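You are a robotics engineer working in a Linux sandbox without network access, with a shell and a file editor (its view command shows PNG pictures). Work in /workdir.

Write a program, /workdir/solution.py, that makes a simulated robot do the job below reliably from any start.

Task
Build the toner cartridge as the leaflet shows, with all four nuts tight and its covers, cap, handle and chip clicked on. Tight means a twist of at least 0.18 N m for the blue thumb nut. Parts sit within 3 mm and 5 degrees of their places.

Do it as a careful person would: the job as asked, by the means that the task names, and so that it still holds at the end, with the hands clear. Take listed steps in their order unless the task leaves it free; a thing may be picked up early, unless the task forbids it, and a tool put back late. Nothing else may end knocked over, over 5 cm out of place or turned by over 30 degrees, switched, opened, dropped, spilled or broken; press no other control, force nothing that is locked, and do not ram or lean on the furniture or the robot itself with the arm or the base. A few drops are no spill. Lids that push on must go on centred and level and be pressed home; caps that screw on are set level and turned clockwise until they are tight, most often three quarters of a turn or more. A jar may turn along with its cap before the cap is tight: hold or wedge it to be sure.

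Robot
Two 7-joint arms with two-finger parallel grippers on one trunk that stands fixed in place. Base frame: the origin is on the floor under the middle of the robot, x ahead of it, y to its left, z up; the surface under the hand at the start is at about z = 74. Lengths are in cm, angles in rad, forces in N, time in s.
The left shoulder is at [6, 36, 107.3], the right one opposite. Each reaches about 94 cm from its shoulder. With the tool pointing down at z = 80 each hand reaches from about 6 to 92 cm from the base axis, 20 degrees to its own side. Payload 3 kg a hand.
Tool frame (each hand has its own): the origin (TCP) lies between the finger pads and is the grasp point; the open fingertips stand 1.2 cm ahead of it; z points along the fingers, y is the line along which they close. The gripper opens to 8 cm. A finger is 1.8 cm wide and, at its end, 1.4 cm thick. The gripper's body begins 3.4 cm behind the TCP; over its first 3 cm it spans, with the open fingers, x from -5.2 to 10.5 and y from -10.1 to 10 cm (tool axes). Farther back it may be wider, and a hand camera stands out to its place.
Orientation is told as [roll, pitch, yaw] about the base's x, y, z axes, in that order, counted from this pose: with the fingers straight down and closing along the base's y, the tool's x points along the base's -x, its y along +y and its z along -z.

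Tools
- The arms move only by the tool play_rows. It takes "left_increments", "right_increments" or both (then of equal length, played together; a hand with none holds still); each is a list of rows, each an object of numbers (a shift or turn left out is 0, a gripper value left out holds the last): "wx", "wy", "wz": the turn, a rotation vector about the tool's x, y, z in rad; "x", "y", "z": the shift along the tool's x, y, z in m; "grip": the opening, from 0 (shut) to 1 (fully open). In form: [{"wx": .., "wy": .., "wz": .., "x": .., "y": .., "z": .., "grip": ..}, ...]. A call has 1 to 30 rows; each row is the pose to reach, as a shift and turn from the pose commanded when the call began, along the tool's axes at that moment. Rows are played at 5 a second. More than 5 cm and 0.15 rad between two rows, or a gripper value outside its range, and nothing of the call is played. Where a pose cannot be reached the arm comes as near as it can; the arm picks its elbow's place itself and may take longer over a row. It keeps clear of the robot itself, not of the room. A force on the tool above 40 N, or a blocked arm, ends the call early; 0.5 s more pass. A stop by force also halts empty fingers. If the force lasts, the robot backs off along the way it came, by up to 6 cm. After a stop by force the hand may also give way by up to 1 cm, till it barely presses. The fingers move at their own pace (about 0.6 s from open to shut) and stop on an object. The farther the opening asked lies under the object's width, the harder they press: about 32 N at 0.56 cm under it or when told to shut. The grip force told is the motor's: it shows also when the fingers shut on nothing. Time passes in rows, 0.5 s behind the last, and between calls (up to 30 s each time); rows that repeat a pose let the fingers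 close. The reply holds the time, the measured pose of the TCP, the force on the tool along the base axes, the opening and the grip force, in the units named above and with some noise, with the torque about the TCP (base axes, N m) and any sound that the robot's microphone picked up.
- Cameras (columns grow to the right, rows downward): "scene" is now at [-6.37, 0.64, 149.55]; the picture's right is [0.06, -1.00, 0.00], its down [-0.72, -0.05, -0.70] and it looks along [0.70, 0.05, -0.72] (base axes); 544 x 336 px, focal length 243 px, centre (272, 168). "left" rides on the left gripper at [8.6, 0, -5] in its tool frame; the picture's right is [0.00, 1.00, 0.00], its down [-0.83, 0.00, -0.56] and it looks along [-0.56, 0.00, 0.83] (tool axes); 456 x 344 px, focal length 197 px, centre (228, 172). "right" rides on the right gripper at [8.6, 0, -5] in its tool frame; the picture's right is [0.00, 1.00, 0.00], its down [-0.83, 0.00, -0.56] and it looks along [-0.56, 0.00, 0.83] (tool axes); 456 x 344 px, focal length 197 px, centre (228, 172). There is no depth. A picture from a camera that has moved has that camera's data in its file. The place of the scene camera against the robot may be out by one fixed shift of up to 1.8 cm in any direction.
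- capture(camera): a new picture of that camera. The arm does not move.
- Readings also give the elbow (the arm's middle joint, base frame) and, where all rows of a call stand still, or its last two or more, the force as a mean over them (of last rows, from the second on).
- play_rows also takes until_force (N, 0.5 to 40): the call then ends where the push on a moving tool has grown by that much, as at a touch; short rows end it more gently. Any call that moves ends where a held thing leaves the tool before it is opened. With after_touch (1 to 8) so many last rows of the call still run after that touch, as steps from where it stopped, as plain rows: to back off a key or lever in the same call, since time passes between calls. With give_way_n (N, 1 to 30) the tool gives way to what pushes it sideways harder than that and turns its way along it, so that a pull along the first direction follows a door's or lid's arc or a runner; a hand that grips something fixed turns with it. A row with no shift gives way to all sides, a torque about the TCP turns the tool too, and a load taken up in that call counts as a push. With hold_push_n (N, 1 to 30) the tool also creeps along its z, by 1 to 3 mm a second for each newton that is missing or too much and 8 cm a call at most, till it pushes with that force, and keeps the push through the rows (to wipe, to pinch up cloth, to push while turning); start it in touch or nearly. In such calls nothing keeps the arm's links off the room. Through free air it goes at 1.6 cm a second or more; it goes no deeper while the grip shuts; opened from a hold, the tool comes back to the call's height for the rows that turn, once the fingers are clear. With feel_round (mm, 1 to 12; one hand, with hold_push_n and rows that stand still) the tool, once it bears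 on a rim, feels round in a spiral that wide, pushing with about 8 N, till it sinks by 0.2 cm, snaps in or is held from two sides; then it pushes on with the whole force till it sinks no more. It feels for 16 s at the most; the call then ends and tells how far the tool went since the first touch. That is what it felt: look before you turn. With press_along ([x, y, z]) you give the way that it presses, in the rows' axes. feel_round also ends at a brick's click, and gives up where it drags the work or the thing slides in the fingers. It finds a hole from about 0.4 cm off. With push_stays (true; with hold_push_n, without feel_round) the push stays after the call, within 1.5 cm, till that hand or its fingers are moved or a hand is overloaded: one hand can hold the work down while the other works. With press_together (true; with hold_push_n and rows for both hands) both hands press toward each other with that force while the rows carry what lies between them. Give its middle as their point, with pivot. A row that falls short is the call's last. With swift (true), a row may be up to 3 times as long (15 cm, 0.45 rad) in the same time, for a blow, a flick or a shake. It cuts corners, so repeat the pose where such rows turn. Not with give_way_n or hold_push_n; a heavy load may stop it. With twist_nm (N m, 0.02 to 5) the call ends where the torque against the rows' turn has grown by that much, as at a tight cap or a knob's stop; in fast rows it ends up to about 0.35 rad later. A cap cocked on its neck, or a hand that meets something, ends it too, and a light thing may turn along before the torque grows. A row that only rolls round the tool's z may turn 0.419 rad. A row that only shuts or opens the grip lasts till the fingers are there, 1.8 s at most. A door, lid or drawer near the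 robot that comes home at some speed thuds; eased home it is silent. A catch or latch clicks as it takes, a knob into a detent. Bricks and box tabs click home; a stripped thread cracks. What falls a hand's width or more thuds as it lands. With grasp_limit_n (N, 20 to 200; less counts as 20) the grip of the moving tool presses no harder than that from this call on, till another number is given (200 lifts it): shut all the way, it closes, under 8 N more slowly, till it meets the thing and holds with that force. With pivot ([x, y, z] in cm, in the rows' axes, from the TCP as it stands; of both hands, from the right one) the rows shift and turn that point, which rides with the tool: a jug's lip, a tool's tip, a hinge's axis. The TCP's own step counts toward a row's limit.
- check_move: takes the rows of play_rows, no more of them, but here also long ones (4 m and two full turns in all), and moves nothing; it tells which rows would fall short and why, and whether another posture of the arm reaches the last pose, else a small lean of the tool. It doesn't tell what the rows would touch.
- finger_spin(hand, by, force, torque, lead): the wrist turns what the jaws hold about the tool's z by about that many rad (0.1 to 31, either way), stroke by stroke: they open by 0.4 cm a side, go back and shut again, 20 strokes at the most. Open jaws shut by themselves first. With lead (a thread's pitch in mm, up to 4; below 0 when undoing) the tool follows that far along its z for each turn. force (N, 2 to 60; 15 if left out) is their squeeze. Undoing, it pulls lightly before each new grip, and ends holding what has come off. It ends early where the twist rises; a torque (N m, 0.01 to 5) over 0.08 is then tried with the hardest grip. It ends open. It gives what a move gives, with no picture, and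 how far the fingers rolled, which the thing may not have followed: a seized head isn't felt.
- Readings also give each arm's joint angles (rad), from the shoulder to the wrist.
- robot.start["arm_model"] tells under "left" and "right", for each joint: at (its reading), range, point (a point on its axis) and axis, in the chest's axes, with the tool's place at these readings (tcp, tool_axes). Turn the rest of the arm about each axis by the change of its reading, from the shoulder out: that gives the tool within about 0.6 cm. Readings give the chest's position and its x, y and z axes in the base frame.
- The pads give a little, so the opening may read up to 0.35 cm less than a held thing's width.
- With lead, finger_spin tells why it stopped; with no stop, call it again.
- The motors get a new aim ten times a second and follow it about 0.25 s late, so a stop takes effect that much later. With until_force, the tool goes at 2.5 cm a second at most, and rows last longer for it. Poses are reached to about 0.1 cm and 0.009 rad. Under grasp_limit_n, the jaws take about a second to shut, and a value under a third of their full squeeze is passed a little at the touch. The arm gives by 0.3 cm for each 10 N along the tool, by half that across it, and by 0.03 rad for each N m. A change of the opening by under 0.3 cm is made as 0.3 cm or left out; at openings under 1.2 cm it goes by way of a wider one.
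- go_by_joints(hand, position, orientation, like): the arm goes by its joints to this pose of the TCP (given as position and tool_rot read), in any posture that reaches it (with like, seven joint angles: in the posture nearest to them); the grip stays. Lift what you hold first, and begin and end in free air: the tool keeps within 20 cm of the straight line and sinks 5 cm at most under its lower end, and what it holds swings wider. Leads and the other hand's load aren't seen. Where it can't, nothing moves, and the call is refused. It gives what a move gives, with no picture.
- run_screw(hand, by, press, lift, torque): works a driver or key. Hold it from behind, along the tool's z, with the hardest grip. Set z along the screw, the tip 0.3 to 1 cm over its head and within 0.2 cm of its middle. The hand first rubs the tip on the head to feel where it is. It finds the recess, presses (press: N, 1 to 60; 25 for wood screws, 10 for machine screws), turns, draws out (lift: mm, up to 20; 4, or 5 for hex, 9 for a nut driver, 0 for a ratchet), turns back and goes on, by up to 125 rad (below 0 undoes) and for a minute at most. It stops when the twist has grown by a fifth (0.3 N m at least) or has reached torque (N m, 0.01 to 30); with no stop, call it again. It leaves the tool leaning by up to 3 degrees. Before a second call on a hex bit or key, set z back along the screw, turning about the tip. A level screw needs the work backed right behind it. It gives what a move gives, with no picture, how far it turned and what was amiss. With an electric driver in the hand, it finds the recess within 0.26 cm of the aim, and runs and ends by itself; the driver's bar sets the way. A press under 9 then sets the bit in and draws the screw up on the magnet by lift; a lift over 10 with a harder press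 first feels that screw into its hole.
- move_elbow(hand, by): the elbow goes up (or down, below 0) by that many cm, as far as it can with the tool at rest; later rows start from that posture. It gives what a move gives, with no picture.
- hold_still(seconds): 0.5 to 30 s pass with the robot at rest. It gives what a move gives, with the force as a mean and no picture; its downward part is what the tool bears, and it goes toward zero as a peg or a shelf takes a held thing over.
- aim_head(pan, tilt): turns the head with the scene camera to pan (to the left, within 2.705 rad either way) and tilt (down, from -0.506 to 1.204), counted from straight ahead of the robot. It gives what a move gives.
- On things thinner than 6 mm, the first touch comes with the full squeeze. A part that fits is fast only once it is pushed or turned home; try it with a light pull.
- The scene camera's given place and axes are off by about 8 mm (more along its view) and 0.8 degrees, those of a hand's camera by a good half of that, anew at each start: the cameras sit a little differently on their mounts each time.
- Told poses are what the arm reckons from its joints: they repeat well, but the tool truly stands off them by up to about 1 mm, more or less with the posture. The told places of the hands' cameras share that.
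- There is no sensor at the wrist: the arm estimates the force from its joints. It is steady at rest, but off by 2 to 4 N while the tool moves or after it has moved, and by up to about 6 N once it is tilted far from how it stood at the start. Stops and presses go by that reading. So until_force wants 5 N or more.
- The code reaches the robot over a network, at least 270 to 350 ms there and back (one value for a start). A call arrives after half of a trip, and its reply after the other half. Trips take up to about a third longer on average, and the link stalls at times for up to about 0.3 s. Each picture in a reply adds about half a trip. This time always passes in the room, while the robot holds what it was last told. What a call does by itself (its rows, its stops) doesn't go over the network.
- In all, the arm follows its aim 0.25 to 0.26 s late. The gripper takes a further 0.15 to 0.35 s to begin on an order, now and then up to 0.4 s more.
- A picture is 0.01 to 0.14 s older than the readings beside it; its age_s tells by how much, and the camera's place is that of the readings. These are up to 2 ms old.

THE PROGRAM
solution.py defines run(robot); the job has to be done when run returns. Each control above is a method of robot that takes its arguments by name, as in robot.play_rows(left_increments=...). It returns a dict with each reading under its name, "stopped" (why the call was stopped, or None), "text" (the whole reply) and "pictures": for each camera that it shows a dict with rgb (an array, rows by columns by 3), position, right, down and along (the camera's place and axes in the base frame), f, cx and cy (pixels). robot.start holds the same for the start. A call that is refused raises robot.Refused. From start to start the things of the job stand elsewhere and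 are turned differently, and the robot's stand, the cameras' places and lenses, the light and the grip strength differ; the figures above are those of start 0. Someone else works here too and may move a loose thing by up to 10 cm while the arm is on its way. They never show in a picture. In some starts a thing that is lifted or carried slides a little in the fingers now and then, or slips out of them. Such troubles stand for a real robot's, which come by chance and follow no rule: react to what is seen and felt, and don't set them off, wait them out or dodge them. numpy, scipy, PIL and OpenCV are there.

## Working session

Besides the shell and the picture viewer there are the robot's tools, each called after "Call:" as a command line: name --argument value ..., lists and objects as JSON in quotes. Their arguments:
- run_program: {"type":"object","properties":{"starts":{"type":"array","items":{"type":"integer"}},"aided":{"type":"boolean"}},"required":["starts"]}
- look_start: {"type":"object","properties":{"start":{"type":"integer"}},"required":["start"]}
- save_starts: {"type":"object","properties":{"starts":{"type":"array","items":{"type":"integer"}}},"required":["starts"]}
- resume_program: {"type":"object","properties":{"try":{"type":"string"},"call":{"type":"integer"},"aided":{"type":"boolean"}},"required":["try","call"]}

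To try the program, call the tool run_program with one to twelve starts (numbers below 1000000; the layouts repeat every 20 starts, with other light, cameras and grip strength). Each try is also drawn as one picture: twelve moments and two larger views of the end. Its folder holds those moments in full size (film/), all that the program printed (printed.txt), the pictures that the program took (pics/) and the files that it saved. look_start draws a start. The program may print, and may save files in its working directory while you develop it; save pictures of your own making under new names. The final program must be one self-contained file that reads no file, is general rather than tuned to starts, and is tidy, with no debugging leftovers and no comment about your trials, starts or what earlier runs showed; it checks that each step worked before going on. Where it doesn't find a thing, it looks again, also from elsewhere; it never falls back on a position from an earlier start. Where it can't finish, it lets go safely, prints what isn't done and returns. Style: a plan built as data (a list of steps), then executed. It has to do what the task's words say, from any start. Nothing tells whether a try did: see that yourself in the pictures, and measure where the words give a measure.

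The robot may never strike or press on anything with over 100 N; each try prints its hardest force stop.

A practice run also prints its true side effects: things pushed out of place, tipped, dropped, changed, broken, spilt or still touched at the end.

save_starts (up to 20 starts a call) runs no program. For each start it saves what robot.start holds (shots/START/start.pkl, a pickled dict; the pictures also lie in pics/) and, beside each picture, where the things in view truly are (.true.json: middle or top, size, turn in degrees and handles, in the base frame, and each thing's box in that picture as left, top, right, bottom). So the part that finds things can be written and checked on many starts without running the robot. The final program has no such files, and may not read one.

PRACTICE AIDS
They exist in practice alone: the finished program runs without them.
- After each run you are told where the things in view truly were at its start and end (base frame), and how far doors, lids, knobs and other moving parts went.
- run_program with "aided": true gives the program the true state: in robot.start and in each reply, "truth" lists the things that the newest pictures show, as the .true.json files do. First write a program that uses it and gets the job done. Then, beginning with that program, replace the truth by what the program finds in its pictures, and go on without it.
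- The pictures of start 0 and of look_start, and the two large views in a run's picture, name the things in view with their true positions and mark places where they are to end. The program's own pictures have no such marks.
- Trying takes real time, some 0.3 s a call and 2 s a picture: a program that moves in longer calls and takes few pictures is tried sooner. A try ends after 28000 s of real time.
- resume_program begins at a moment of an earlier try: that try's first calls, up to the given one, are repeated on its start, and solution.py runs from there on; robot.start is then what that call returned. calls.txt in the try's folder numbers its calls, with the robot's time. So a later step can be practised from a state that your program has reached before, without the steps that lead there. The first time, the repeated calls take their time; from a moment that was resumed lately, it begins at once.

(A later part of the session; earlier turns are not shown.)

```bash
cd /workdir && cat src/85_skills.py
```

```text
# ---------------------------------------------------------------- taking, setting down, pressing

ATTEMPTS, PATIENCE = 12, 240


def in_slots(name):
    """The pose of a roller that is home in its slots, in the housing's frame."""
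    x, bottom = SLOTS[name]
    return flat(x, 0, bottom + 0.3, -HALF)


def lie_in_slots(world, pictures, part):
    """The likeliest way for a roller to lie in its slots: home, or with either collar up on an end wall."""
    home, play = in_slots(part.name), KINDS[part.name].play(0.1, 0.005)
    rise = END_WALL + 0.15 - home[2, 3]
    frames = [home @ shift(0.25 * end, 0, abs(end) * rise / 2) @ spin(-Y * end * rise / 26) for end in (-1, 0, 1)]
    return best_of(judged(pictures, part.shape, world.housing.frame @ f, play, world.others(part)) for f in frames)


def examine(world, arm, part, yaw):
    """Looks closely at a part from two places, and at the housing if the part is on it; returns whether it is seen.

    A part at about the height at which it would rest in the rack or on a plate is taken to rest there.
    """
    small = KINDS[part.name].small
    world.park(world.partner(arm))
    distance, pitch = (16, 0.1) if small else (20, 0.4)
    pictures = [world.view(arm, part.centre, distance, yaw, pitch, offset) for offset in (-5.5, 5.5)]
    if part is not world.housing and math.dist(part.centre, world.housing.centre) < 17:
        world.refind(pictures, world.housing)
    seen = world.refind(pictures, part)
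    if part.name in SLOTS and alike(part.frame, world.housing.frame @ in_slots(part.name), 2.5, 2 * math.pi):
        seen |= world.adopt(part, lie_in_slots(world, pictures, part), part.merit - 0.15 if seen else SEEN - 0.05)
    above_notch, above_plate = part.centre[2] - TABLE - NOTCH, part.shape.lowest(part.frame) - TABLE - PLATE
    if part.name in SLOTS and abs(above_notch) < 0.5 and math.dist(part.centre, world.standing["rack"].centre) < 13:
        part.frame = shift(z=-above_notch) @ part.frame
    elif small and abs(above_plate) < 0.2:
        part.frame = shift(z=-above_plate) @ part.frame
    return seen


def take(world, part, move):
    """Closes the fingers on the part."""
    arm, tool = move.arm, move.tool()
    world.travel(arm, tool @ shift(z=-2.5), move.grip.to_take)
    arm.settle(tool @ shift(z=-2.5))
    if arm.feel(tool, 0.5, 8) and not alike(arm.tool, tool, 0.3, 0.05):
        arm.back_off(4)
        arm.shunned.append(tool)
        raise Trouble(f"the fingers met something on their way to the {part.name}")
    arm.shut()
    if abs(arm.opening + 0.1 - move.grip.width) > 0.35:
        arm.open(move.grip.to_take)
        arm.back_off()
        raise Trouble(f"the fingers did not close on the {part.name}")
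    missed_by = twist(inverse(arm.tool) @ tool) * [1, 0, 1, 0, 1, 0]
    arm.held, arm.move, arm.in_hand = part, move, untwist(missed_by) @ inverse(move.grip.frame)
    part.frame = arm.tool @ arm.in_hand


def let_go(arm):
    arm.open(arm.move.grip.to_leave)
    arm.back_off()


def place_held(arm, station):
    """The best of a station's poses for the part as it now sits in the hand, or None."""
    move = choose([arm], [Grip(inverse(arm.in_hand), arm.move.grip.width, 0.0)], station)
    return move and move.frames[0]


def set_down(world, arm, wanted):
    """Sets the held part down where wanted or, if that can no longer be done, on some berth."""
    part = arm.held
    for looked in (False, True):
        goal = place_held(arm, leaving(world, part, wanted[None]))
        if goal is None:
            goal = place_held(arm, leaving(world, part, *berths(world, part)))
        if goal is None:
            break
        world.travel(arm, shift(z=2) @ goal @ inverse(arm.in_hand))
        if not looked:
            world.check_hold(world.look(arm), arm, least=PLAIN)
    arm.feel(shift(z=TABLE - part.shape.lowest(part.frame)) @ arm.aim if goal is None else goal @ inverse(arm.in_hand),
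             0.5, 7)
    let_go(arm)
    fallen = KINDS[part.name].at_rest(part.frame)
    part.frame = shift(z=part.shape.lowest(part.frame) - part.shape.lowest(fallen)) @ fallen


def push(arm):
    """Presses straight down, harder and harder, until something clicks; returns whether it did."""
    clicks = arm.clicks
    for _ in range(9):
        clicked = arm.clicks > clicks
        stopped = arm.play(arm.path(arm.aim, shift(z=-0.25) @ arm.aim, 0.13))
        if clicked or stopped or arm.reading("ft_force")[2] > 30:
            break
    arm.play([shift(z=0.05) @ arm.tool] * 2)
    return arm.clicks > clicks


def stance(world, arms, tools, opening, extra=()):
    """The best of some tool poses, given in the housing's frame with their costs, for a hand that holds nothing."""
    grips = [Grip(tool, opening - 1.4, cost) for tool, cost in tools]
    return choose(arms, grips, Station(world.housing.frame[None], Obstacles(world.others() + list(extra)), True))


def fingertips_over(points, yaws, pitches):
    """Poses of a tool whose fingertips hang with their lowest edge over one of the points, and their costs."""
    leans = [shift(z=0.6) @ spin(Y * pitch) @ shift(-0.6 * np.sign(pitch), 0, TIP) @ DOWNWARD for pitch in pitches]
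    return [(flat(*point, yaw) @ lean, i / 10) for i, point in enumerate(points) for yaw in yaws for lean in leans]


def press_home(world, seat):
    """Presses a part that lies on its seat with the closed fingertips, at one place after another, until it clicks."""
    for points in seat.presses:
        tools = fingertips_over(apply(seat.frame, points), np.arange(8) * math.pi / 4, (-0.3, -0.15, 0, 0.15, 0.3))
        move = stance(world, world.arms, tools, 0.0)
        if move and seat not in world.clicked:
            arm, clicks = move.arm, move.arm.clicks
            world.park(world.partner(arm))
            world.hover(arm, shift(z=3) @ move.grip.frame, 0.0)
            tool = world.housing.frame @ move.grip.frame
            arm.settle(shift(z=0.5) @ tool)
            arm.feel(shift(z=-0.7) @ tool, 0.3, 7)
            push(arm)
            arm.back_off()
            if arm.clicks > clicks:
                world.clicked.add(seat)


# ---------------------------------------------------------------- mounting a part

def over_seat(world, arm, seat, height):
    """The pose of the tool that holds its part at this height over the seat."""
    return world.housing.frame @ shift(z=height - seat.release) @ arm.move.seated @ inverse(arm.in_hand)


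def bring_over(world, arm, seat, suspect):
    """Carries the held part over its seat, and sees how it sits in the fingers and where the housing is."""
    part, taken = arm.held, arm.in_hand
    world.park(world.partner(arm))
    for looks in range(3):
        world.travel(arm, over_seat(world, arm, seat, seat.stops[0] + 2.5))
        picture = world.look(arm)
        world.check_hold(picture, arm, suspect=suspect and not looks)
        if not alike(arm.in_hand, taken, 0.35, 0.08):
            goal = place_held(arm, seating(world, part, seat))
            if goal is None:
                raise Trouble(f"the {part.name} can't be mounted as it is held")
            arm.move.seated, taken = inverse(world.housing.frame) @ goal, arm.in_hand
        elif world.track(picture, world.housing):
            return
        else:
            world.oversee(arm)
    world.travel(arm, over_seat(world, arm, seat, seat.stops[0] + 2.5))


def line_up(world, arm, seat, height):
    """Brings the held part to this height, right over its seat."""
    for _ in range(3):
        arm.settle(over_seat(world, arm, seat, height), 1.0)
        picture = world.look(arm)
        world.check_hold(picture, arm, slides=())
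        world.track(picture, world.housing)
        if alike(arm.tool, over_seat(world, arm, seat, height), 0.15, 0.015):
            break
    arm.settle(over_seat(world, arm, seat, height), 1.0)


def is_short(arm, goal):
    return arm.tool[2, 3] - goal[2, 3] > 0.2


def feel_round(arm, goal):
    """Presses on a part that stands on a rim and, if it still does not sink, feels round for its place."""
    for options in ({}, {"feel_round": 4}):
        if is_short(arm, goal):
            arm.press(8, **options)


def swing(arm, goal):
    """Swings a bar that is on its stud a little each way, till its other hole finds the pin."""
    stud = pose(apply(arm.held.frame, BAR_HOLES[0] * X))
    for turn in (0.012, -0.012, 0.025, -0.025):
        if is_short(arm, goal):
            turned = stud @ spin(Z * turn) @ inverse(stud) @ goal
            touching = shift(z=arm.tool[2, 3] - goal[2, 3] - 0.1) @ turned
            arm.play(arm.path(arm.aim, touching, 0.05) + arm.path(touching, turned, 0.1), until_force=6)


def put_on(world, arm, seat, again):
    """Lines the held part up over its seat and lowers it; returns whether it went all the way."""
    part, kind = arm.held, KINDS[seat.name]
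    bring_over(world, arm, seat, again)
    for height, below in zip(seat.stops, seat.stops[1:] + (seat.release,)):
        line_up(world, arm, seat, height)
        goal, before = over_seat(world, arm, seat, below), arm.in_hand
        arm.feel(goal, 0.3, 7)
        if seat.seek:
            seat.seek(arm, goal)
        if not kind.small:
            world.check_hold(world.look(arm), arm)
        short = part.centre[2] - apply(goal @ before, part.shape.middle)[2]
        if short > 0.3 or kind.off(before, arm.in_hand)[1] > 0.04:
            arm.go([(shift(z=seat.stops[0] + 1 - below) @ arm.tool, 1.0)])
            world.oversee(arm)
            return False
    if part.name in SLOTS:
        arm.settle(over_seat(world, arm, seat, seat.release))
    return True


def misfit(world, part, seat):
    """How far a part is from its seat: sideways, in height at its worse end, and by what angle."""
    goal = world.housing.frame @ shift(z=seat.rest) @ seat.frame
    x, y, z = part.centre - apply(goal, part.shape.middle)
    height = abs(z) + abs(part.frame[2, 0]) * part.shape.radius
    return math.hypot(x, y), height, KINDS[part.name].off(part.frame, goal)[1]


def is_on(world, part, seat):
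    """Whether a part lies on its seat. A roller that is low enough can only be in its slots."""
    limits = (1.2 if part.name in SLOTS else 0.3, 0.6, 0.2 if KINDS[part.name].small else 0.08)
    return np.less(misfit(world, part, seat), limits).all()


def is_caught(world, part, seat):
    """Whether a roller lies in its slots with one collar up on the end wall."""
    sideways, height, angle = misfit(world, part, seat)
    return part.name in SLOTS and sideways < 1.0 and 0.02 < angle < 0.12 and height > 0.6


def ease_in(world, part):
    """Pinches a caught roller near its high end, and lifts and draws it off the wall."""
    outward, width = X * np.sign(part.frame[2, 0]), KINDS[part.name].grips[0].width
    end = apply(inverse(world.housing.frame), apply(part.frame, 11.2 * outward))
    grips = from_above(*end[:2], WALL + 0.1, LENGTHWISE, width)
    move = stance(world, world.arms, [(grip.frame, grip.cost) for grip in grips], grips[0].to_take)
    if move is None:
        raise Trouble(f"there is no room to ease the {part.name} in")
    arm, tool = move.arm, move.tool()
    world.park(world.partner(arm))
    world.travel(arm, shift(z=2.5) @ tool, move.grip.to_take)
    arm.settle(shift(z=2.5) @ tool)
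    arm.feel(tool, 0.5, 8)
    arm.shut()
    arm.feel(pose(0.3 * Z - 0.6 * part.frame[:3, :3] @ outward) @ arm.aim, 0.1, 8)
    arm.open(move.grip.to_leave)
    arm.back_off()


def next_part(world, seat):
    """The handiest loose part of the kind that the seat takes."""
    parts = [part for part in world.loose if part.name == seat.name]
    if not parts:
        parts = [unplaced(seat.name)]
        world.search(parts[0])
        world.loose += parts
    goal = world.housing.frame @ seat.frame
    parts.sort(key=lambda part: math.dist(part.centre, goal[:3, 3]) + 30 * slant(part.frame))
    return next((part for part in parts[:-1] if is_on(world, part, seat) or route(world, part, seat)), parts[-1])


def recover(world):
    """Sets down what a hand still holds, and takes the hands off the work."""
    for arm in world.arms:
        for _ in range(3):
            with contextlib.suppress(Trouble):
                if arm.held:
                    set_down(world, arm, shift(z=0.1) @ arm.move.frames[0])
                elif arm.pressing:
                    arm.back_off()


def make_move(world, part, move, seat):
    """Takes a part to a berth or to its seat; there it is pressed home if it is one that clicks on."""
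    arm = move.arm
    take(world, part, move)
    if move.seated is None:
        set_down(world, arm, move.frames[1])
        return
    clicks = arm.clicks
    if not any(put_on(world, arm, seat, again) for again in (False, True, True)):
        raise Trouble(f"the {part.name} would not go on")
    if seat.presses and (arm.clicks > clicks or push(arm)):
        world.clicked.add(seat)
    let_go(arm)
    part.frame = world.housing.frame @ shift(z=seat.rest) @ seat.frame


def make_room(world, part):
    """Moves a neighbour away from a part that can't be got at, though not onto the housing."""
    def way_out(other):
        sets = [berths(world, other)] + ([small_berths(world, other, upright=False)] if KINDS[other.name].small else [])
        frames, costs = map(np.concatenate, zip(*sets))
        clear = world.housing.shape.distance(apply(inverse(world.housing.frame), frames[:, :3, 3])) > 4
        return move_away(world, other, frames[clear], (costs + 9 * alike(frames, part.frame, 10, math.pi))[clear])

    gaps = {other: other.shape.distance(apply(inverse(other.frame), [part.centre]))[0] for other in world.loose}
    for other in sorted((other for other in gaps if other is not part and gaps[other] < 8), key=gaps.get):
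        move = way_out(other)
        if move and examine(world, move.arm, other, move.arm.yaw(move.tool())) and (move := way_out(other)):
            world.park(world.partner(move.arm))
            return make_move(world, other, move, None)


def bring(world, part, seat):
    """Brings a part to its seat, by as many moves as it takes, until it is seen to sit there.

    One that clicks on but has not done so in the hand is pressed with the fingertips, and else put
    on anew. One that can't be got at is looked at from other sides, and room is made around it.
    """
    arm, pressed, stuck, end = None, False, 0, world.clock + PATIENCE
    for _ in range(ATTEMPTS):
        try:
            move = None if stuck or (arm and misfit(world, part, seat)[0] < 0.7) else route(world, part, seat)
            arm, expected = move.arm if move else arm or world.nearer_arm(part.centre), part.frame
            yaw = arm.easiest_yaw(expected) + (-1) ** stuck if stuck else arm.yaw(move.tool() if move else arm.tool)
            seen = examine(world, arm, part, yaw)
            if seat in world.clicked or (seen and is_on(world, part, seat) and not seat.presses):
                return
            if not seen:
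                world.search(part)
            elif is_caught(world, part, seat):
                ease_in(world, part)
                part.frame = world.housing.frame @ seat.frame
            elif is_on(world, part, seat) and not pressed:
                pressed = True
                press_home(world, seat)
            elif world.clock > end:
                break
            elif KINDS[part.name].travel(part.frame, expected) < 3:
                move = route(world, part, seat)
                stuck = 0 if move else stuck + 1
                if move and move.arm is arm:
                    pressed = False
                    make_move(world, part, move, seat)
                elif stuck in (2, 3):
                    make_room(world, part)
                elif stuck > 3:
                    break
                arm = move.arm if move else arm
        except Lost:
            raise
        except Trouble as trouble:
            print(f"  {trouble}")
            recover(world)
    raise Trouble(f"the {part.name} could not be brought to its place")


def mount(world, seat):
    """Mounts a part, which counts as a piece of the housing from then on."""
    part = next_part(world, seat)
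    bring(world, part, seat)
    world.loose.remove(part)
    world.mounted[seat] = seat.rest
    world.assemble()


def draw_near(world, easy=72.0, farthest=3.8):
    """Slides the housing toward the robot if it stands at the end of the arms' reach."""
    housing = world.housing
    things = Obstacles([(body.shape, body.frame) for body in world.bodies if body is not housing]).points
    for _ in range(3):
        ways = [way for way in np.arange(0, min(housing.frame[0, 3] - easy, farthest), 0.2)
                if housing.shape.distance(apply(inverse(shift(-way) @ housing.frame), things)).min() > 1.2]
        move = choose(world.arms, KINDS["housing"].grips, taking(world, housing, housing.frame))
        if not move or max(ways, default=0) < 1:
            return
        with contextlib.suppress(Trouble):
            if not examine(world, move.arm, housing, move.arm.yaw(move.tool())):
                world.search(housing)
            elif alike(housing.frame, move.frames[0], 1.0, 0.05):
                move.frames[0] = housing.frame
                take(world, housing, move)
                move.arm.feel(shift(-max(ways)) @ move.arm.aim, 0.5, 15)
                let_go(move.arm)
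                return


# ---------------------------------------------------------------- tightening a nut

STROKE, LEAD, NUT_OPENING, NUT_HOLD, TORQUE = 4.9, 0.1, 3.3, 2.1, 0.25
SWEEP = Shape(step=1.0).rod((0, 0, 0), 2, (3, 30), 11.5)


def hold_down(world, arm, turning):
    """Presses on the bearing bar of the arm's side, so that the housing does not turn with a nut.

    The hand leans outward, to leave room for the other wrist.
    """
    points = [(x, 13.3 * arm.side, END_WALL + 0.8) for x in (2, 0.5, -5.5)]
    tools = fingertips_over(points, np.array([0, -0.3, 0.3]) - arm.side * HALF, [-0.3])
    move = stance(world, [arm], tools, 0.0, [(SWEEP, pose(turning))])
    if move:
        world.hover(arm, shift(z=4) @ move.grip.frame, 0.0)
        tool = world.housing.frame @ move.grip.frame
        arm.go([(shift(z=0.4) @ tool, 1.5)])
        arm.pressing = True
        arm.feel(shift(z=-0.9) @ tool, 0.25, 7)
        arm.press(15, push_stays=True)


def stroke(arm):
    """Turns the held nut as far as the wrist goes and takes it anew; returns whether the twist stopped it.

    The fingers turn back above the nut, where they pass over the lid's neck.
    """
    turn = [{"wz": STROKE * i / 12, "z": 0.0015 * i / 12} for i in range(1, 13)]
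    back = [{"wz": STROKE * i / 12, "z": -0.018} for i in range(12, -1, -1)]
    rows = turn + [turn[-1], {**turn[-1], "grip": NUT_OPENING / 8}] + back + [back[-1], {}, {"grip": 0.0}]
    stopped = arm.rows(rows, twist_nm=0.45)
    if stopped and "torque" not in stopped:
        raise Trouble("the hand met something while it turned the nut")
    return bool(stopped)


def screw_down(world, arm, seat):
    """Runs a nut down its stud and pulls it tight; returns whether it came to the torque."""
    def start():
        centre = apply(world.housing.frame @ seat.frame, Z * NUT_HOLD)
        return tool_at(centre, arm.easiest_yaw(pose(centre)) + STROKE / 2)

    world.hover(arm, shift(z=4) @ inverse(world.housing.frame) @ start(), NUT_OPENING + 0.5)
    arm.settle(shift(z=2) @ start())
    if arm.feel(start(), 0.5, 8):
        raise Trouble("the fingers met something on their way to the nut")
    arm.settle(start())
    arm.shut()
    for _ in range(2 + int(2 * math.pi * world.mounted[seat] / LEAD / STROKE)):
        if abs(arm.opening - 2.5) > 0.3:
            raise Trouble("the fingers did not close on the nut")
        if stroke(arm):
            break
    arm.open(NUT_OPENING)
    arm.settle(pose(start()[:3, 3], arm.aim[:3, :3]))
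    for _ in range(5):
        stopped = arm.call("finger_spin", hand=arm.name, by=6, force=60, torque=TORQUE, lead=10 * LEAD)["stopped"]
        arm.aim = arm.tool
        if stopped:
            return "torque asked for" in stopped
    return False


def height_on_stud(world, arm, seat):
    """How far above its seat the hand's camera sees a nut."""
    picture, heights = world.look(arm), np.arange(-0.1, 1.0, 0.03)
    world.track(picture, world.housing)
    frames = world.housing.frame @ pose(np.outer(heights, Z)) @ seat.frame
    world.mounted[seat] = max(heights[rating([picture], KINDS["nut"].shape, frames).argmax()], 0.0)
    world.assemble()
    return world.mounted[seat]


def tighten(world, seat):
    """Screws down the nut that waits on this stud, while the other hand holds the housing."""
    for _ in range(3):
        stud = apply(world.housing.frame @ seat.frame, Z * NUT_HOLD)
        arms = sorted(world.arms, key=lambda arm: -arm.side * seat.frame[1, 3])
        arm = next((arm for arm in arms if arm.spare(tool_at(stud)) > 0.3), None)
        if arm is None:
            break
        try:
            other = world.partner(arm)
            if arm is arms[0] and not other.pressing:
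                world.park(arm)
                hold_down(world, other, stud)
            if arm is not arms[0] or not other.pressing:
                world.park(other)
            try:
                tight = screw_down(world, arm, seat)
            finally:
                arm.open(NUT_OPENING)
                arm.back_off(4)
            if height_on_stud(world, arm, seat) < 0.4 and tight:
                return
        except Trouble as trouble:
            print(f"  {trouble}")
            recover(world)
            world.park(world.partner(arm))
            world.oversee(arm)
    raise Trouble("the nut is not tight")
```

```bash
cd /workdir && cat src/60_world.py src/80_survey.py src/90_plan.py
```

```text
# ---------------------------------------------------------------- what stands where

WORK_AREA = grid(np.arange(42, 96, 0.5), np.arange(-66, 70, 0.5))
STANDING = ("housing", "rack", "mat", "tray")
ANY_LEVEL = (0.3, 1.5, 2.7, 4.0)
CRISP, SEEN, SURE, PLAIN = 0.55, 1.0, 1.35, 0.6
STANDING_PLAY = np.array([0.4, 0.4, 0.1, 0.003, 0.003, 0.03])


def levelled(frame):
    return flat(*frame[:2, 3], TABLE, heading(frame))


class Obstacles:
    """The table and the things (shape, pose) that a hand or a part has to keep clear of."""

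    def __init__(self, things):
        self.broad = [(shape, inverse(frame)) for shape, frame in things if shape.step > 0.6]
        self.points = np.concatenate([np.zeros((0, 3))] + [
            apply(frame, np.r_[shape.lines[:, :3], shape.skin[:0 if shape.step > 0.6 else None, :3]])
            for shape, frame in things])

    def gap(self, shape, frame):
        """The room around a shape at this pose; of more than 2 cm nothing is told."""
        corners = apply(frame, shape.corners)
        low, high = corners.min(0) - 2, corners.max(0) + 2
        near = self.points[self.points[:, 2] > low[2]]
        near = near[((near > low) & (near < high)).all(1)]
        return min(low[2] + 2 - TABLE, shape.distance(apply(inverse(frame), near)).min(initial=2),
                   *(other.distance(apply(back, corners)).min() for other, back in self.broad))


class World:
    """The robot's two arms, and the things as they were last seen."""

    def __init__(self, robot):
        self.robot, news = robot, dict(robot.start)
        self.arms = self.left, self.right = [Arm(robot, name, news) for name in ("left", "right")]
        self.standing, self.loose, self.mounted, self.clicked = {}, [], {}, set()

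    @property
    def clock(self):
        return self.left.news["clock"]

    @property
    def housing(self):
        return self.standing["housing"]

    @property
    def bodies(self):
        return list(self.standing.values()) + self.loose

    @property
    def plates(self):
        return [body for body in self.standing.values() if body.shape.paint == "slate"]

    def others(self, *but):
        return [(body.shape, body.frame) for body in self.bodies if body not in but]

    def partner(self, arm):
        return self.right if arm is self.left else self.left

    def hand(self, arm):
        return hand_shape(arm.opening), arm.tool

    def assemble(self):
        """Makes the housing's shape that of all that is mounted so far."""
        self.housing.shape = housing_shape()
        for seat, height in self.mounted.items():
            self.housing.shape.add(KINDS[seat.name].shape, shift(z=height) @ seat.frame)

    # ---- moving

    def room_for(self, arm, opening=None):
        """A function that tells the room around the arm's hand, and what it holds, at a pose of the tool."""
        obstacles = Obstacles(self.others(arm.held) + [self.hand(self.partner(arm))])
        load = [(hand_shape(max(arm.opening, round(opening or 0, 1))), np.eye(4))]
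        load += [(arm.held.shape, arm.in_hand)] if arm.held else []
        return lambda tool: min(obstacles.gap(shape, tool @ frame) for shape, frame in load)

    def travel(self, arm, goal, opening=None):
        """Takes the hand up, across and down to the goal, by the lowest way that keeps clear."""
        if arm.pressing:
            arm.back_off()
        room, pace = self.room_for(arm, opening), 3.5 if arm.held else 4.5
        lowest = min(arm.aim[2, 3], goal[2, 3])
        ways = sorted(itertools.product(np.arange(0, 27, 1.5), (0, 8, 18)), key=sum)
        for rise, back in ways:
            up, over = (shift(z=max(lowest + rise - frame[2, 3], 0)) @ frame for frame in (arm.aim, goal))
            corners = [up, shift(-back) @ up, shift(-back) @ over, over] if back else [up, over]
            across = (frame for a, b in zip(corners, corners[1:]) for frame in arm.path(a, b, 3))
            if all(room(frame) > 1.3 for frame in itertools.chain((over, up), across)):
                legs = [(up, 2)] + [(corner, pace) for corner in corners[1:]] + [(goal, 2)]
                return arm.go(legs, opening)
        raise Trouble(f"there is no free way for the {arm.name} hand")

    def park(self, arm):
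        if not alike(arm.aim, arm.home, 2, 0.1):
            self.travel(arm, arm.home)

    # ---- looking

    def look(self, arm):
        data = arm.call("capture", camera=arm.name)["pictures"][arm.name]
        if arm.cast is None:
            arm.cast = colour_cast(data["rgb"])
        hands = [(hand_shape(arm.opening, False), arm.tool), self.hand(self.partner(arm))]
        return Picture(data, arm.tool @ arm.mount, arm.cast, hands)

    def view(self, arm, target, distance, yaw=0.0, pitch=0.0, aside=0.0):
        """A picture of the target, from as near to the given distance and side as the hand can go."""
        middle = arm.easiest_yaw(pose(target))
        tool = tool_at(target, middle + np.clip(wrap(yaw - middle), -2.4, 2.4), pitch)
        opening = None if arm.held else 8.0
        tool, room = tool @ pose(aside * Y - apply(arm.mount, distance * Z)), self.room_for(arm, opening)
        for _ in range(60):
            if arm.spare(tool) < 1.5:
                tool = pose(unit(arm.shoulder - tool[:3, 3])) @ tool
            elif room(tool) < 1.9:
                tool = shift(-0.5, 0, 1) @ tool
        with contextlib.suppress(Unreached):
            self.travel(arm, tool, opening)
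        return self.look(arm)

    def nearer_arm(self, point):
        return min(self.arms, key=lambda arm: np.linalg.norm(arm.shoulder - point))

    def vacancy(self, body):
        """A function that tells at which poses the body would not lie inside another."""
        solid = [(shape, inverse(frame)) for shape, frame in self.others(body)
                 if (shape.paint == "slate") == (body.shape.paint == "slate")]
        probes = body.shape.middle + np.outer(np.linspace(-0.35, 0.35, 5) * np.ptp(body.shape.corners[:, 0]), X)
        if body.name in STANDING:
            probes[:, 1] = np.array([-0.35, 0.35, 0, -0.35, 0.35]) * np.ptp(body.shape.corners[:, 1])

        def vacant(frames):
            points = apply_each(frames, probes).reshape(-1, 3)
            if body.name in STANDING:
                points[:, 2] = TABLE + 0.2
            inside = np.any([np.zeros(len(points))] + [s.distance(apply(back, points)) < 0.08 for s, back in solid], 0)
            return inside.reshape(-1, 5).sum(1) < 2
        return vacant

    def spot(self, pictures, body, spots, levels):
        """The likeliest body like this one that the pictures show over the spots, apart from those already known."""
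        kind, others, vacant, leeway = KINDS[body.name], self.others(body), self.vacancy(body), self.leeway(body)
        frames = guesses(pictures, kind, body.shape, spots, levels, vacant)
        found = pick_out(pictures, body.shape, frames, leeway, others, vacant, level=True)
        if found and body.name not in STANDING:
            found += pick_out(pictures, body.shape, np.array([b.frame for b in found] * 3), leeway, others, vacant)
        return right_way_round(pictures, kind, likeliest(pictures, kind, found, leeway, others), others)

    @staticmethod
    def leeway(body):
        """The steps by which a search shifts and turns a guess."""
        if body.name in STANDING:
            return np.array([1.2, 1.2, 0.3, 1e-4, 1e-4, 0.1])
        return KINDS[body.name].play(0.6, min(0.3, 1.0 / body.shape.radius))

    @staticmethod
    def adopt(body, found, enough=SEEN):
        """Takes over the pose of what was found, if that is convincing."""
        if found is None or found.merit < enough:
            return False
        body.frame, body.match, body.rating = found.frame, found.match, found.rating
        return True

    def stood(self, pictures, body, frame, reaches=(3, 2, 1.5, 1.5)):
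        """A standing body, fitted to the pictures from about this pose."""
        found = Body(body.shape, levelled(frame), STANDING_PLAY)
        fit(pictures, [found], self.others(body), reaches)
        found.rating = rating(pictures, body.shape, found.frame[None])[0]
        return found

    def track(self, picture, body):
        """Corrects a standing body's pose by a close picture; returns whether it still is about where it was."""
        near = self.stood([picture], body, body.frame)
        starts = [body.frame @ shift(y=y) for y in (0, -0.2, 0.2)]
        wide = max((self.stood([picture], body, start, (8, 5, 3, 2, 1.5, 1.5)) for start in starts),
                   key=lambda found: found.match)
        found = wide if wide.match > near.match + 0.02 else near
        return found.match > CRISP - 0.07 and alike(found.frame, body.frame, 0.7, 0.04) and self.adopt(body, found, 0)

    def refind_standing(self, pictures, body):
        frames = improve(pictures, body.shape, np.array([levelled(body.frame)] * 10), self.leeway(body), level=True)
        kept, best = (self.stood(pictures, body, frame, (6, 4, 3, 2, 1.5)) for frame in (body.frame, frames[0]))
        if max(kept.merit, best.merit) < SURE:
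            spots = WORK_AREA[np.linalg.norm(WORK_AREA - body.centre[:2], axis=1) < 14]
            far = self.spot(pictures, body, spots, [KINDS[body.name].level])
            best = best_of([best, far and self.stood(pictures, body, far.frame)])
        found = best if best.merit > kept.merit + 0.03 else kept
        return found.match > CRISP and self.adopt(body, found, 0.8)

    def refind(self, pictures, body):
        """Finds a body again, where it was or some way off; returns whether the pictures show it."""
        if body.name in STANDING:
            return self.refind_standing(pictures, body)
        kind, others, leeway = KINDS[body.name], self.others(body), self.leeway(body)
        kept = judged(pictures, body.shape, body.frame, 0.3 * leeway, others)
        found = [kept] + pick_out(pictures, body.shape, np.array([body.frame] * 10), leeway, others)
        kept, best = (likeliest(pictures, kind, bodies, 0.5 * leeway, others) for bodies in ([kept], found))
        if kind.small or best.merit < SURE:
            spots = WORK_AREA[np.linalg.norm(WORK_AREA - body.centre[:2], axis=1) < (4 if kept.merit > SEEN else 14)]
            levels = ANY_LEVEL if kept.merit < SEEN else [body.shape.lowest(body.frame) - TABLE]
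            best = best_of([best, self.spot(pictures, body, spots, levels)])
        best = kept if kept.merit + (0.02 if kind.small else 0.1) > best.merit else best
        return self.adopt(body, right_way_round(pictures, kind, best, others) if kind.dots else best)

    def oversee(self, arm):
        """Finds the housing anew, in a picture that shows all of it."""
        picture = self.view(arm, self.housing.centre, 25, 0, 0.3)
        if not self.refind([picture], self.housing):
            self.search(self.housing)

    def hover(self, arm, tool, opening):
        """Takes the hand to a pose given in the housing's frame, and sees from there where the housing is."""
        for again in (False, True):
            self.travel(arm, self.housing.frame @ tool, opening)
            if self.track(self.look(arm), self.housing) or again:
                return
            self.oversee(arm)

    def search(self, body):
        """Looks for a body all over the table, beginning where it was last seen."""
        places = sorted(grid([56, 74], [-40, -14, 12, 38], [TABLE]), key=lambda p: np.linalg.norm(p - body.centre))
        levels = [KINDS[body.name].level] if body.name in STANDING else ANY_LEVEL
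        for place in [np.r_[body.centre[:2], TABLE]] + places:
            arm = self.nearer_arm(place)
            self.park(self.partner(arm))
            pictures = [self.view(arm, place, 27, 0, 0.3, aside) for aside in (-6, 6)]
            spots = WORK_AREA[np.abs(WORK_AREA - place[:2]).max(1) < 22]
            if self.adopt(body, self.spot(pictures, body, spots, levels)):
                return
        raise Lost(f"the {body.name} is nowhere to be seen")

    def holds(self, pictures, arm, slides, doubt):
        """The held part fitted about where it was, and at its best if it may have slid between the pads.

        doubt: how much better it has to fit for each cm of a slide. Also gives by how much the slide wins.
        """
        part, kind, closing = arm.held, KINDS[arm.held.name], np.abs(arm.in_hand[1, :3]) > 0.7
        others, pads = self.others(part), np.c_[grid([-0.6, 0, 0.6], [0], [-0.3, 0.3, 0.9]), np.ones(9)]

        def gripped(frames):
            points = (inverse(frames) @ arm.tool @ pads.T).transpose(0, 2, 1)[..., :3]
            gaps = part.shape.distance(points.reshape(-1, 3)).reshape(len(frames), -1).min(1)
            return gaps < part.shape.distance(apply(inverse(arm.in_hand), pads[:, :3])).min().clip(0) + 0.3

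        def play(slide, turn):
            return kind.play(np.where(closing, 0.02, slide), np.where(closing, turn, 0.004))

        def gain(body):
            return body.merit - kept.merit - doubt * kind.travel(body.frame, kept.frame)

        kept = judged(pictures, part.shape, part.frame, play(0.1, 0.015), others)
        found, frames = [kept], np.array([part.frame] * 16)
        for slide in slides:
            if best_of(found).merit < SURE or slide < 1:
                turn = min(slide / 3, 1.5 * slide / part.shape.radius)
                found += pick_out(pictures, part.shape, frames, play(slide, turn), others, gripped)
        best = max(found, key=gain)
        return kept, best, gain(best)

    def check_hold(self, picture, arm, slides=(0.4, 1.2), least=0.1, suspect=False):
        """Finds how the held part sits in the fingers.

        A slide has to win by the least gain. Unless it shows plainly, the other hand looks too.
        """
        part, other = arm.held, self.partner(arm)
        kept, best, gain = self.holds([picture], arm, slides, 0.25)
        if suspect or (least < gain < PLAIN and KINDS[part.name].travel(best.frame, kept.frame) > 0.3):
            try:
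                pictures = [picture, self.view(other, part.centre, 32, -0.9 * other.side, -0.45)]
                kept, best, gain = self.holds(pictures, arm, slides, 0.15 if suspect else 0.25)
            finally:
                self.park(other)
        if gain < least or not self.adopt(part, best, SEEN - 0.1):
            self.adopt(part, kept, SEEN - 0.3)
        if part.name in SLOTS:
            part.frame = part.frame @ shift(slid_along(picture, part))
        arm.in_hand = inverse(arm.tool) @ part.frame


# ---------------------------------------------------------------- the first look round

LOADS = {"rack": ("drum", "supply", "developer", "charge", "auger"),
         "tray": ("guard", "metering", "lid", "bar", "bar"),
         "mat": ("cap", "handle", "nut", "nut", "nut", "nut", "chip")}


def unplaced(name, near=(68, 0, TABLE)):
    return Body(KINDS[name].shape, pose(near), name=name)


def calibrate(world, arm, pictures, bodies, reaches, marks=None):
    """Finds how a hand's camera really sits, from its views of the bodies and of marks on its own fingers."""
    for body in bodies:
        body.play = 0.2 * world.leeway(body) * np.r_[1, 1, 1, np.abs(body.frame[2, :3]) + 1e-3]
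        if body.name in STANDING:
            body.frame, body.play = levelled(body.frame), (1, 1, 0.2 if marks else 1e-4, 1e-4, 1e-4, 0.1)
    play = np.repeat((0.6, 0.01), 3) if bodies else (0.5, 0.5, 0.5, 1e-4, 1e-4, 0.01)
    arm.mount = arm.mount @ fit(pictures, bodies, world.others(*bodies), reaches, play, marks)


def find_pads(arm, pictures, pads):
    """Shifts a hand's camera to where the pads' edges have dark on their inner side and light on the other."""
    picture, tool = pictures[0], pictures[0].hands[0][1]
    light = np.max([tints(each.rgb)[..., 2] for each in pictures], axis=0)
    points, _, normals = picture.traced(apply(tool, pads.lines[:, :3]), pads.lines[:, 3:] @ tool[:3, :3].T)
    offsets = grid(*[np.arange(-0.8, 0.81, 0.04)] * 2, np.arange(-0.4, 0.41, 0.1))
    pixels = picture.project(points - (offsets @ picture.camera[:3, :3].T)[:, None])
    contrast = picture.sample(pixels - 1.5 * normals, light) - picture.sample(pixels + 1.5 * normals, light)
    correction = pose(offsets[np.minimum(contrast, 0.8).sum(1).argmax()])
    arm.mount = arm.mount @ correction
    for picture in pictures:
        picture.camera = picture.camera @ correction


def find_leaflet(world, pictures):
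    """The leaflet leans back behind the housing; its foot is where the table turns white."""
    x, y = world.housing.frame[:2, 3]
    xs = x + np.arange(8, 26, 0.2)
    points = grid(xs, y + np.arange(-10, 10, 0.5), [TABLE])
    shown = np.array([p.shows(points, world.others()) for p in pictures])
    white = np.array([p.sample(p.project(points), p.evidence(0.7)[..., PAINTS.index("white")]) for p in pictures])
    counts, whites = (values.sum(0).reshape(len(xs), -1).sum(1) for values in (shown, shown * white))
    foot = xs[np.cumsum(0.2 * counts - whites).argmax()]
    return Body(leaflet_shape(), shift(foot, y, TABLE) @ spin(Y * math.pi / 6), name="leaflet")


def find_part(world, pictures, name, plate):
    """Finds a part on or beside its plate. A roller is likeliest to lie right across the rack."""
    body, kind, found = unplaced(name), KINDS[name], []
    if kind.round_axis == 0:
        frames = plate.frame @ pose(grid([0], np.arange(-12, 12, 0.1), [NOTCH]))
        frames = frames[world.vacancy(body)(frames)]
        best = frames[rating(pictures, body.shape, frames).argmax()]
        found = [judged(pictures, body.shape, best, kind.play(0.1, 0.01), world.others())]
    if not world.adopt(body, best_of(found), 0.9):
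        offsets = apply(inverse(plate.frame), np.c_[WORK_AREA, np.full(len(WORK_AREA), TABLE)])[:, :2]
        spots = WORK_AREA[(np.abs(offsets) < plate.shape.corners.max(0)[:2] + 5).all(1)]
        if not world.adopt(body, world.spot(pictures, body, spots, [kind.level])):
            return
    world.loose.append(body)


def survey(world):
    """Finds the housing, the plates and the parts on them."""
    left, right = world.arms
    wide = [world.view(right, (68, -16, TABLE), 37, 0, 0.4), world.view(left, (68, 27, TABLE), 37, 0, 0.4)]
    world.standing, world.loose = {}, []
    for name in STANDING:
        body = unplaced(name)
        found = [world.spot([picture], body, WORK_AREA, [KINDS[name].level]) for picture in 3 * wide]
        if not world.adopt(body, best_of(found), 0.8):
            world.search(body)
        world.standing[name] = body
    housing, rack, mat, tray = world.standing.values()
    middle, pads = (housing.centre + mat.centre) / 2, pads_shape(8.0)
    views = {left: [wide[1], world.view(left, rack.centre, 28, 0.7, 0.4)],
             right: [wide[0], world.view(right, middle, 28, 1.1, 0.4), world.view(right, tray.centre, 28, -0.7, 0.4)]}
    views[left].append(world.view(left, middle, 28, -1.1, 0.4))
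    for arm, pictures in views.items():
        calibrate(world, arm, pictures, world.plates, (14, 10, 7, 5, 3))
        find_pads(arm, pictures, pads)
        calibrate(world, arm, pictures, [], (3, 2, 2), pads)
        world.refind(pictures, housing)
        calibrate(world, arm, pictures, world.bodies, (5, 3, 2, 1.5), pads)
    showing = {"rack": views[left][:2], "tray": views[right][::2], "mat": views[right][:2] + views[left][::2]}
    known, world.standing["leaflet"] = world.bodies, find_leaflet(world, showing["mat"])
    for plate, names in LOADS.items():
        for name in names:
            find_part(world, showing[plate], name, world.standing[plate])
    if sum(apply(inverse(tray.frame), part.centre)[1] for part in world.loose if part.name == "bar") > 0:
        tray.frame = tray.frame @ ABOUT_FACE
    for arm, pictures in views.items():
        calibrate(world, arm, pictures, known + world.loose, (2, 1.5), pads)


# ---------------------------------------------------------------- the plan

def roller_seat(name):
    """There is no room for fingers beside a seated roller: it is let go in the mouth of its slots."""
    mouth = END_WALL + 0.03 - SLOTS[name][1]
    return Seat(name, in_slots(name), (mouth + 0.5,), mouth)


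def bar_seat(y):
    return Seat("bar", shift(0.31, y, END_WALL), (2.45, 1.15), 0.15, seek=swing)


def nut_seat(y):
    return Seat("nut", shift(STUD_X, y, 4.2 if abs(y) < 10 else 4.6), (1.6,), 0.75, rest=0.62, seek=feel_round)


LID = Seat("lid", flat(HOPPER_X, 0, 3.2, -HALF), (0.8,), 0.1, seek=feel_round,
           presses=([(0, 0, 0.8)], [(-6, -0.3, 0.8)], [(6, -0.3, 0.8)]))
METERING = Seat("metering", flat(STUD_X, 0, WALL, -HALF), (2.2,), 0.25, seek=feel_round)
NUTS = [nut_seat(y) for y in (-6.2, -13.3, 6.2, 13.3)]
GUARD = Seat("guard", flat(5.21, 0, WALL, -HALF), (0.8,), 0.12, seek=feel_round,
             presses=([(0, 2.0, 0.26)], [(-6.5, 2.0, 0.26)], [(6.5, 2.0, 0.26)]))
CHIP = Seat("chip", flat(-8.73, 9.53, 1.53, -HALF), (1.15,), 0.3, seek=feel_round,
            presses=([(0, -0.3, 1.48), (0, -0.6, 1.48)],))
HANDLE = Seat("handle", flat(HOPPER_X, 0, 4.0, -HALF), (1.15,), 0.12, seek=feel_round, presses=([(0, 0, 2.75)],))
CAP = Seat("cap", shift(HOPPER_X, -8.8, 4.0), (1.2,), 0.12, seek=feel_round, presses=([(0, 0, 1.42)],))


class Step(NamedTuple):
    """Steps of one stage are shown in one picture of the leaflet, and may be done in any order."""
    stage: int
    title: str
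    skill: Callable
    arguments: tuple = ()


PLAN = [
    Step(0, "find the parts", survey),
    Step(1, "set the housing within reach", draw_near),
    Step(2, "lay in the auger", mount, (roller_seat("auger"),)),
    Step(2, "lay in the supply roller", mount, (roller_seat("supply"),)),
    Step(3, "lay in the developer roller", mount, (roller_seat("developer"),)),
    Step(3, "lay in the charge roller", mount, (roller_seat("charge"),)),
    Step(4, "lay in the drum", mount, (roller_seat("drum"),)),
    Step(5, "put on the left bearing bar", mount, (bar_seat(13.3),)),
    Step(5, "put on the right bearing bar", mount, (bar_seat(-13.3),)),
    Step(6, "click on the hopper lid", mount, (LID,)),
    Step(7, "put on the metering bar", mount, (METERING,)),
    *[Step(8, f"put on nut {i}", mount, (seat,)) for i, seat in enumerate(NUTS, 1)],
    *[Step(9, f"tighten nut {i}", tighten, (seat,)) for i, seat in enumerate(NUTS, 1)],
    Step(10, "click on the drum guard", mount, (GUARD,)),
    Step(11, "click on the chip", mount, (CHIP,)),
    Step(11, "click on the handle", mount, (HANDLE,)),
    Step(11, "click on the cap", mount, (CAP,)),
]


def carry_out(world, plan, tries=3):
    """Does the steps stage by stage; one that fails waits for the rest of its stage. Gives those not done."""
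    todo, failures = list(plan), dict.fromkeys(plan, 0)
    while todo:
        step = min((step for step in todo if step.stage == todo[0].stage), key=failures.get)
        if failures[step] == tries:
            break
        try:
            step.skill(world, *step.arguments)
        except (Trouble, world.robot.Refused) as trouble:
            print(f"Could not {step.title}: {trouble}.")
            failures[step] += 1
            recover(world)
        else:
            print(f"Done: {step.title}.")
            todo.remove(step)
    return todo


def run(robot):
    world = World(robot)
    left_undone = carry_out(world, PLAN)
    recover(world)
    for arm in world.arms:
        with contextlib.suppress(Trouble):
            world.park(arm)
    if left_undone:
        print(f"Not done: {'; '.join(step.title for step in left_undone)}.")
```

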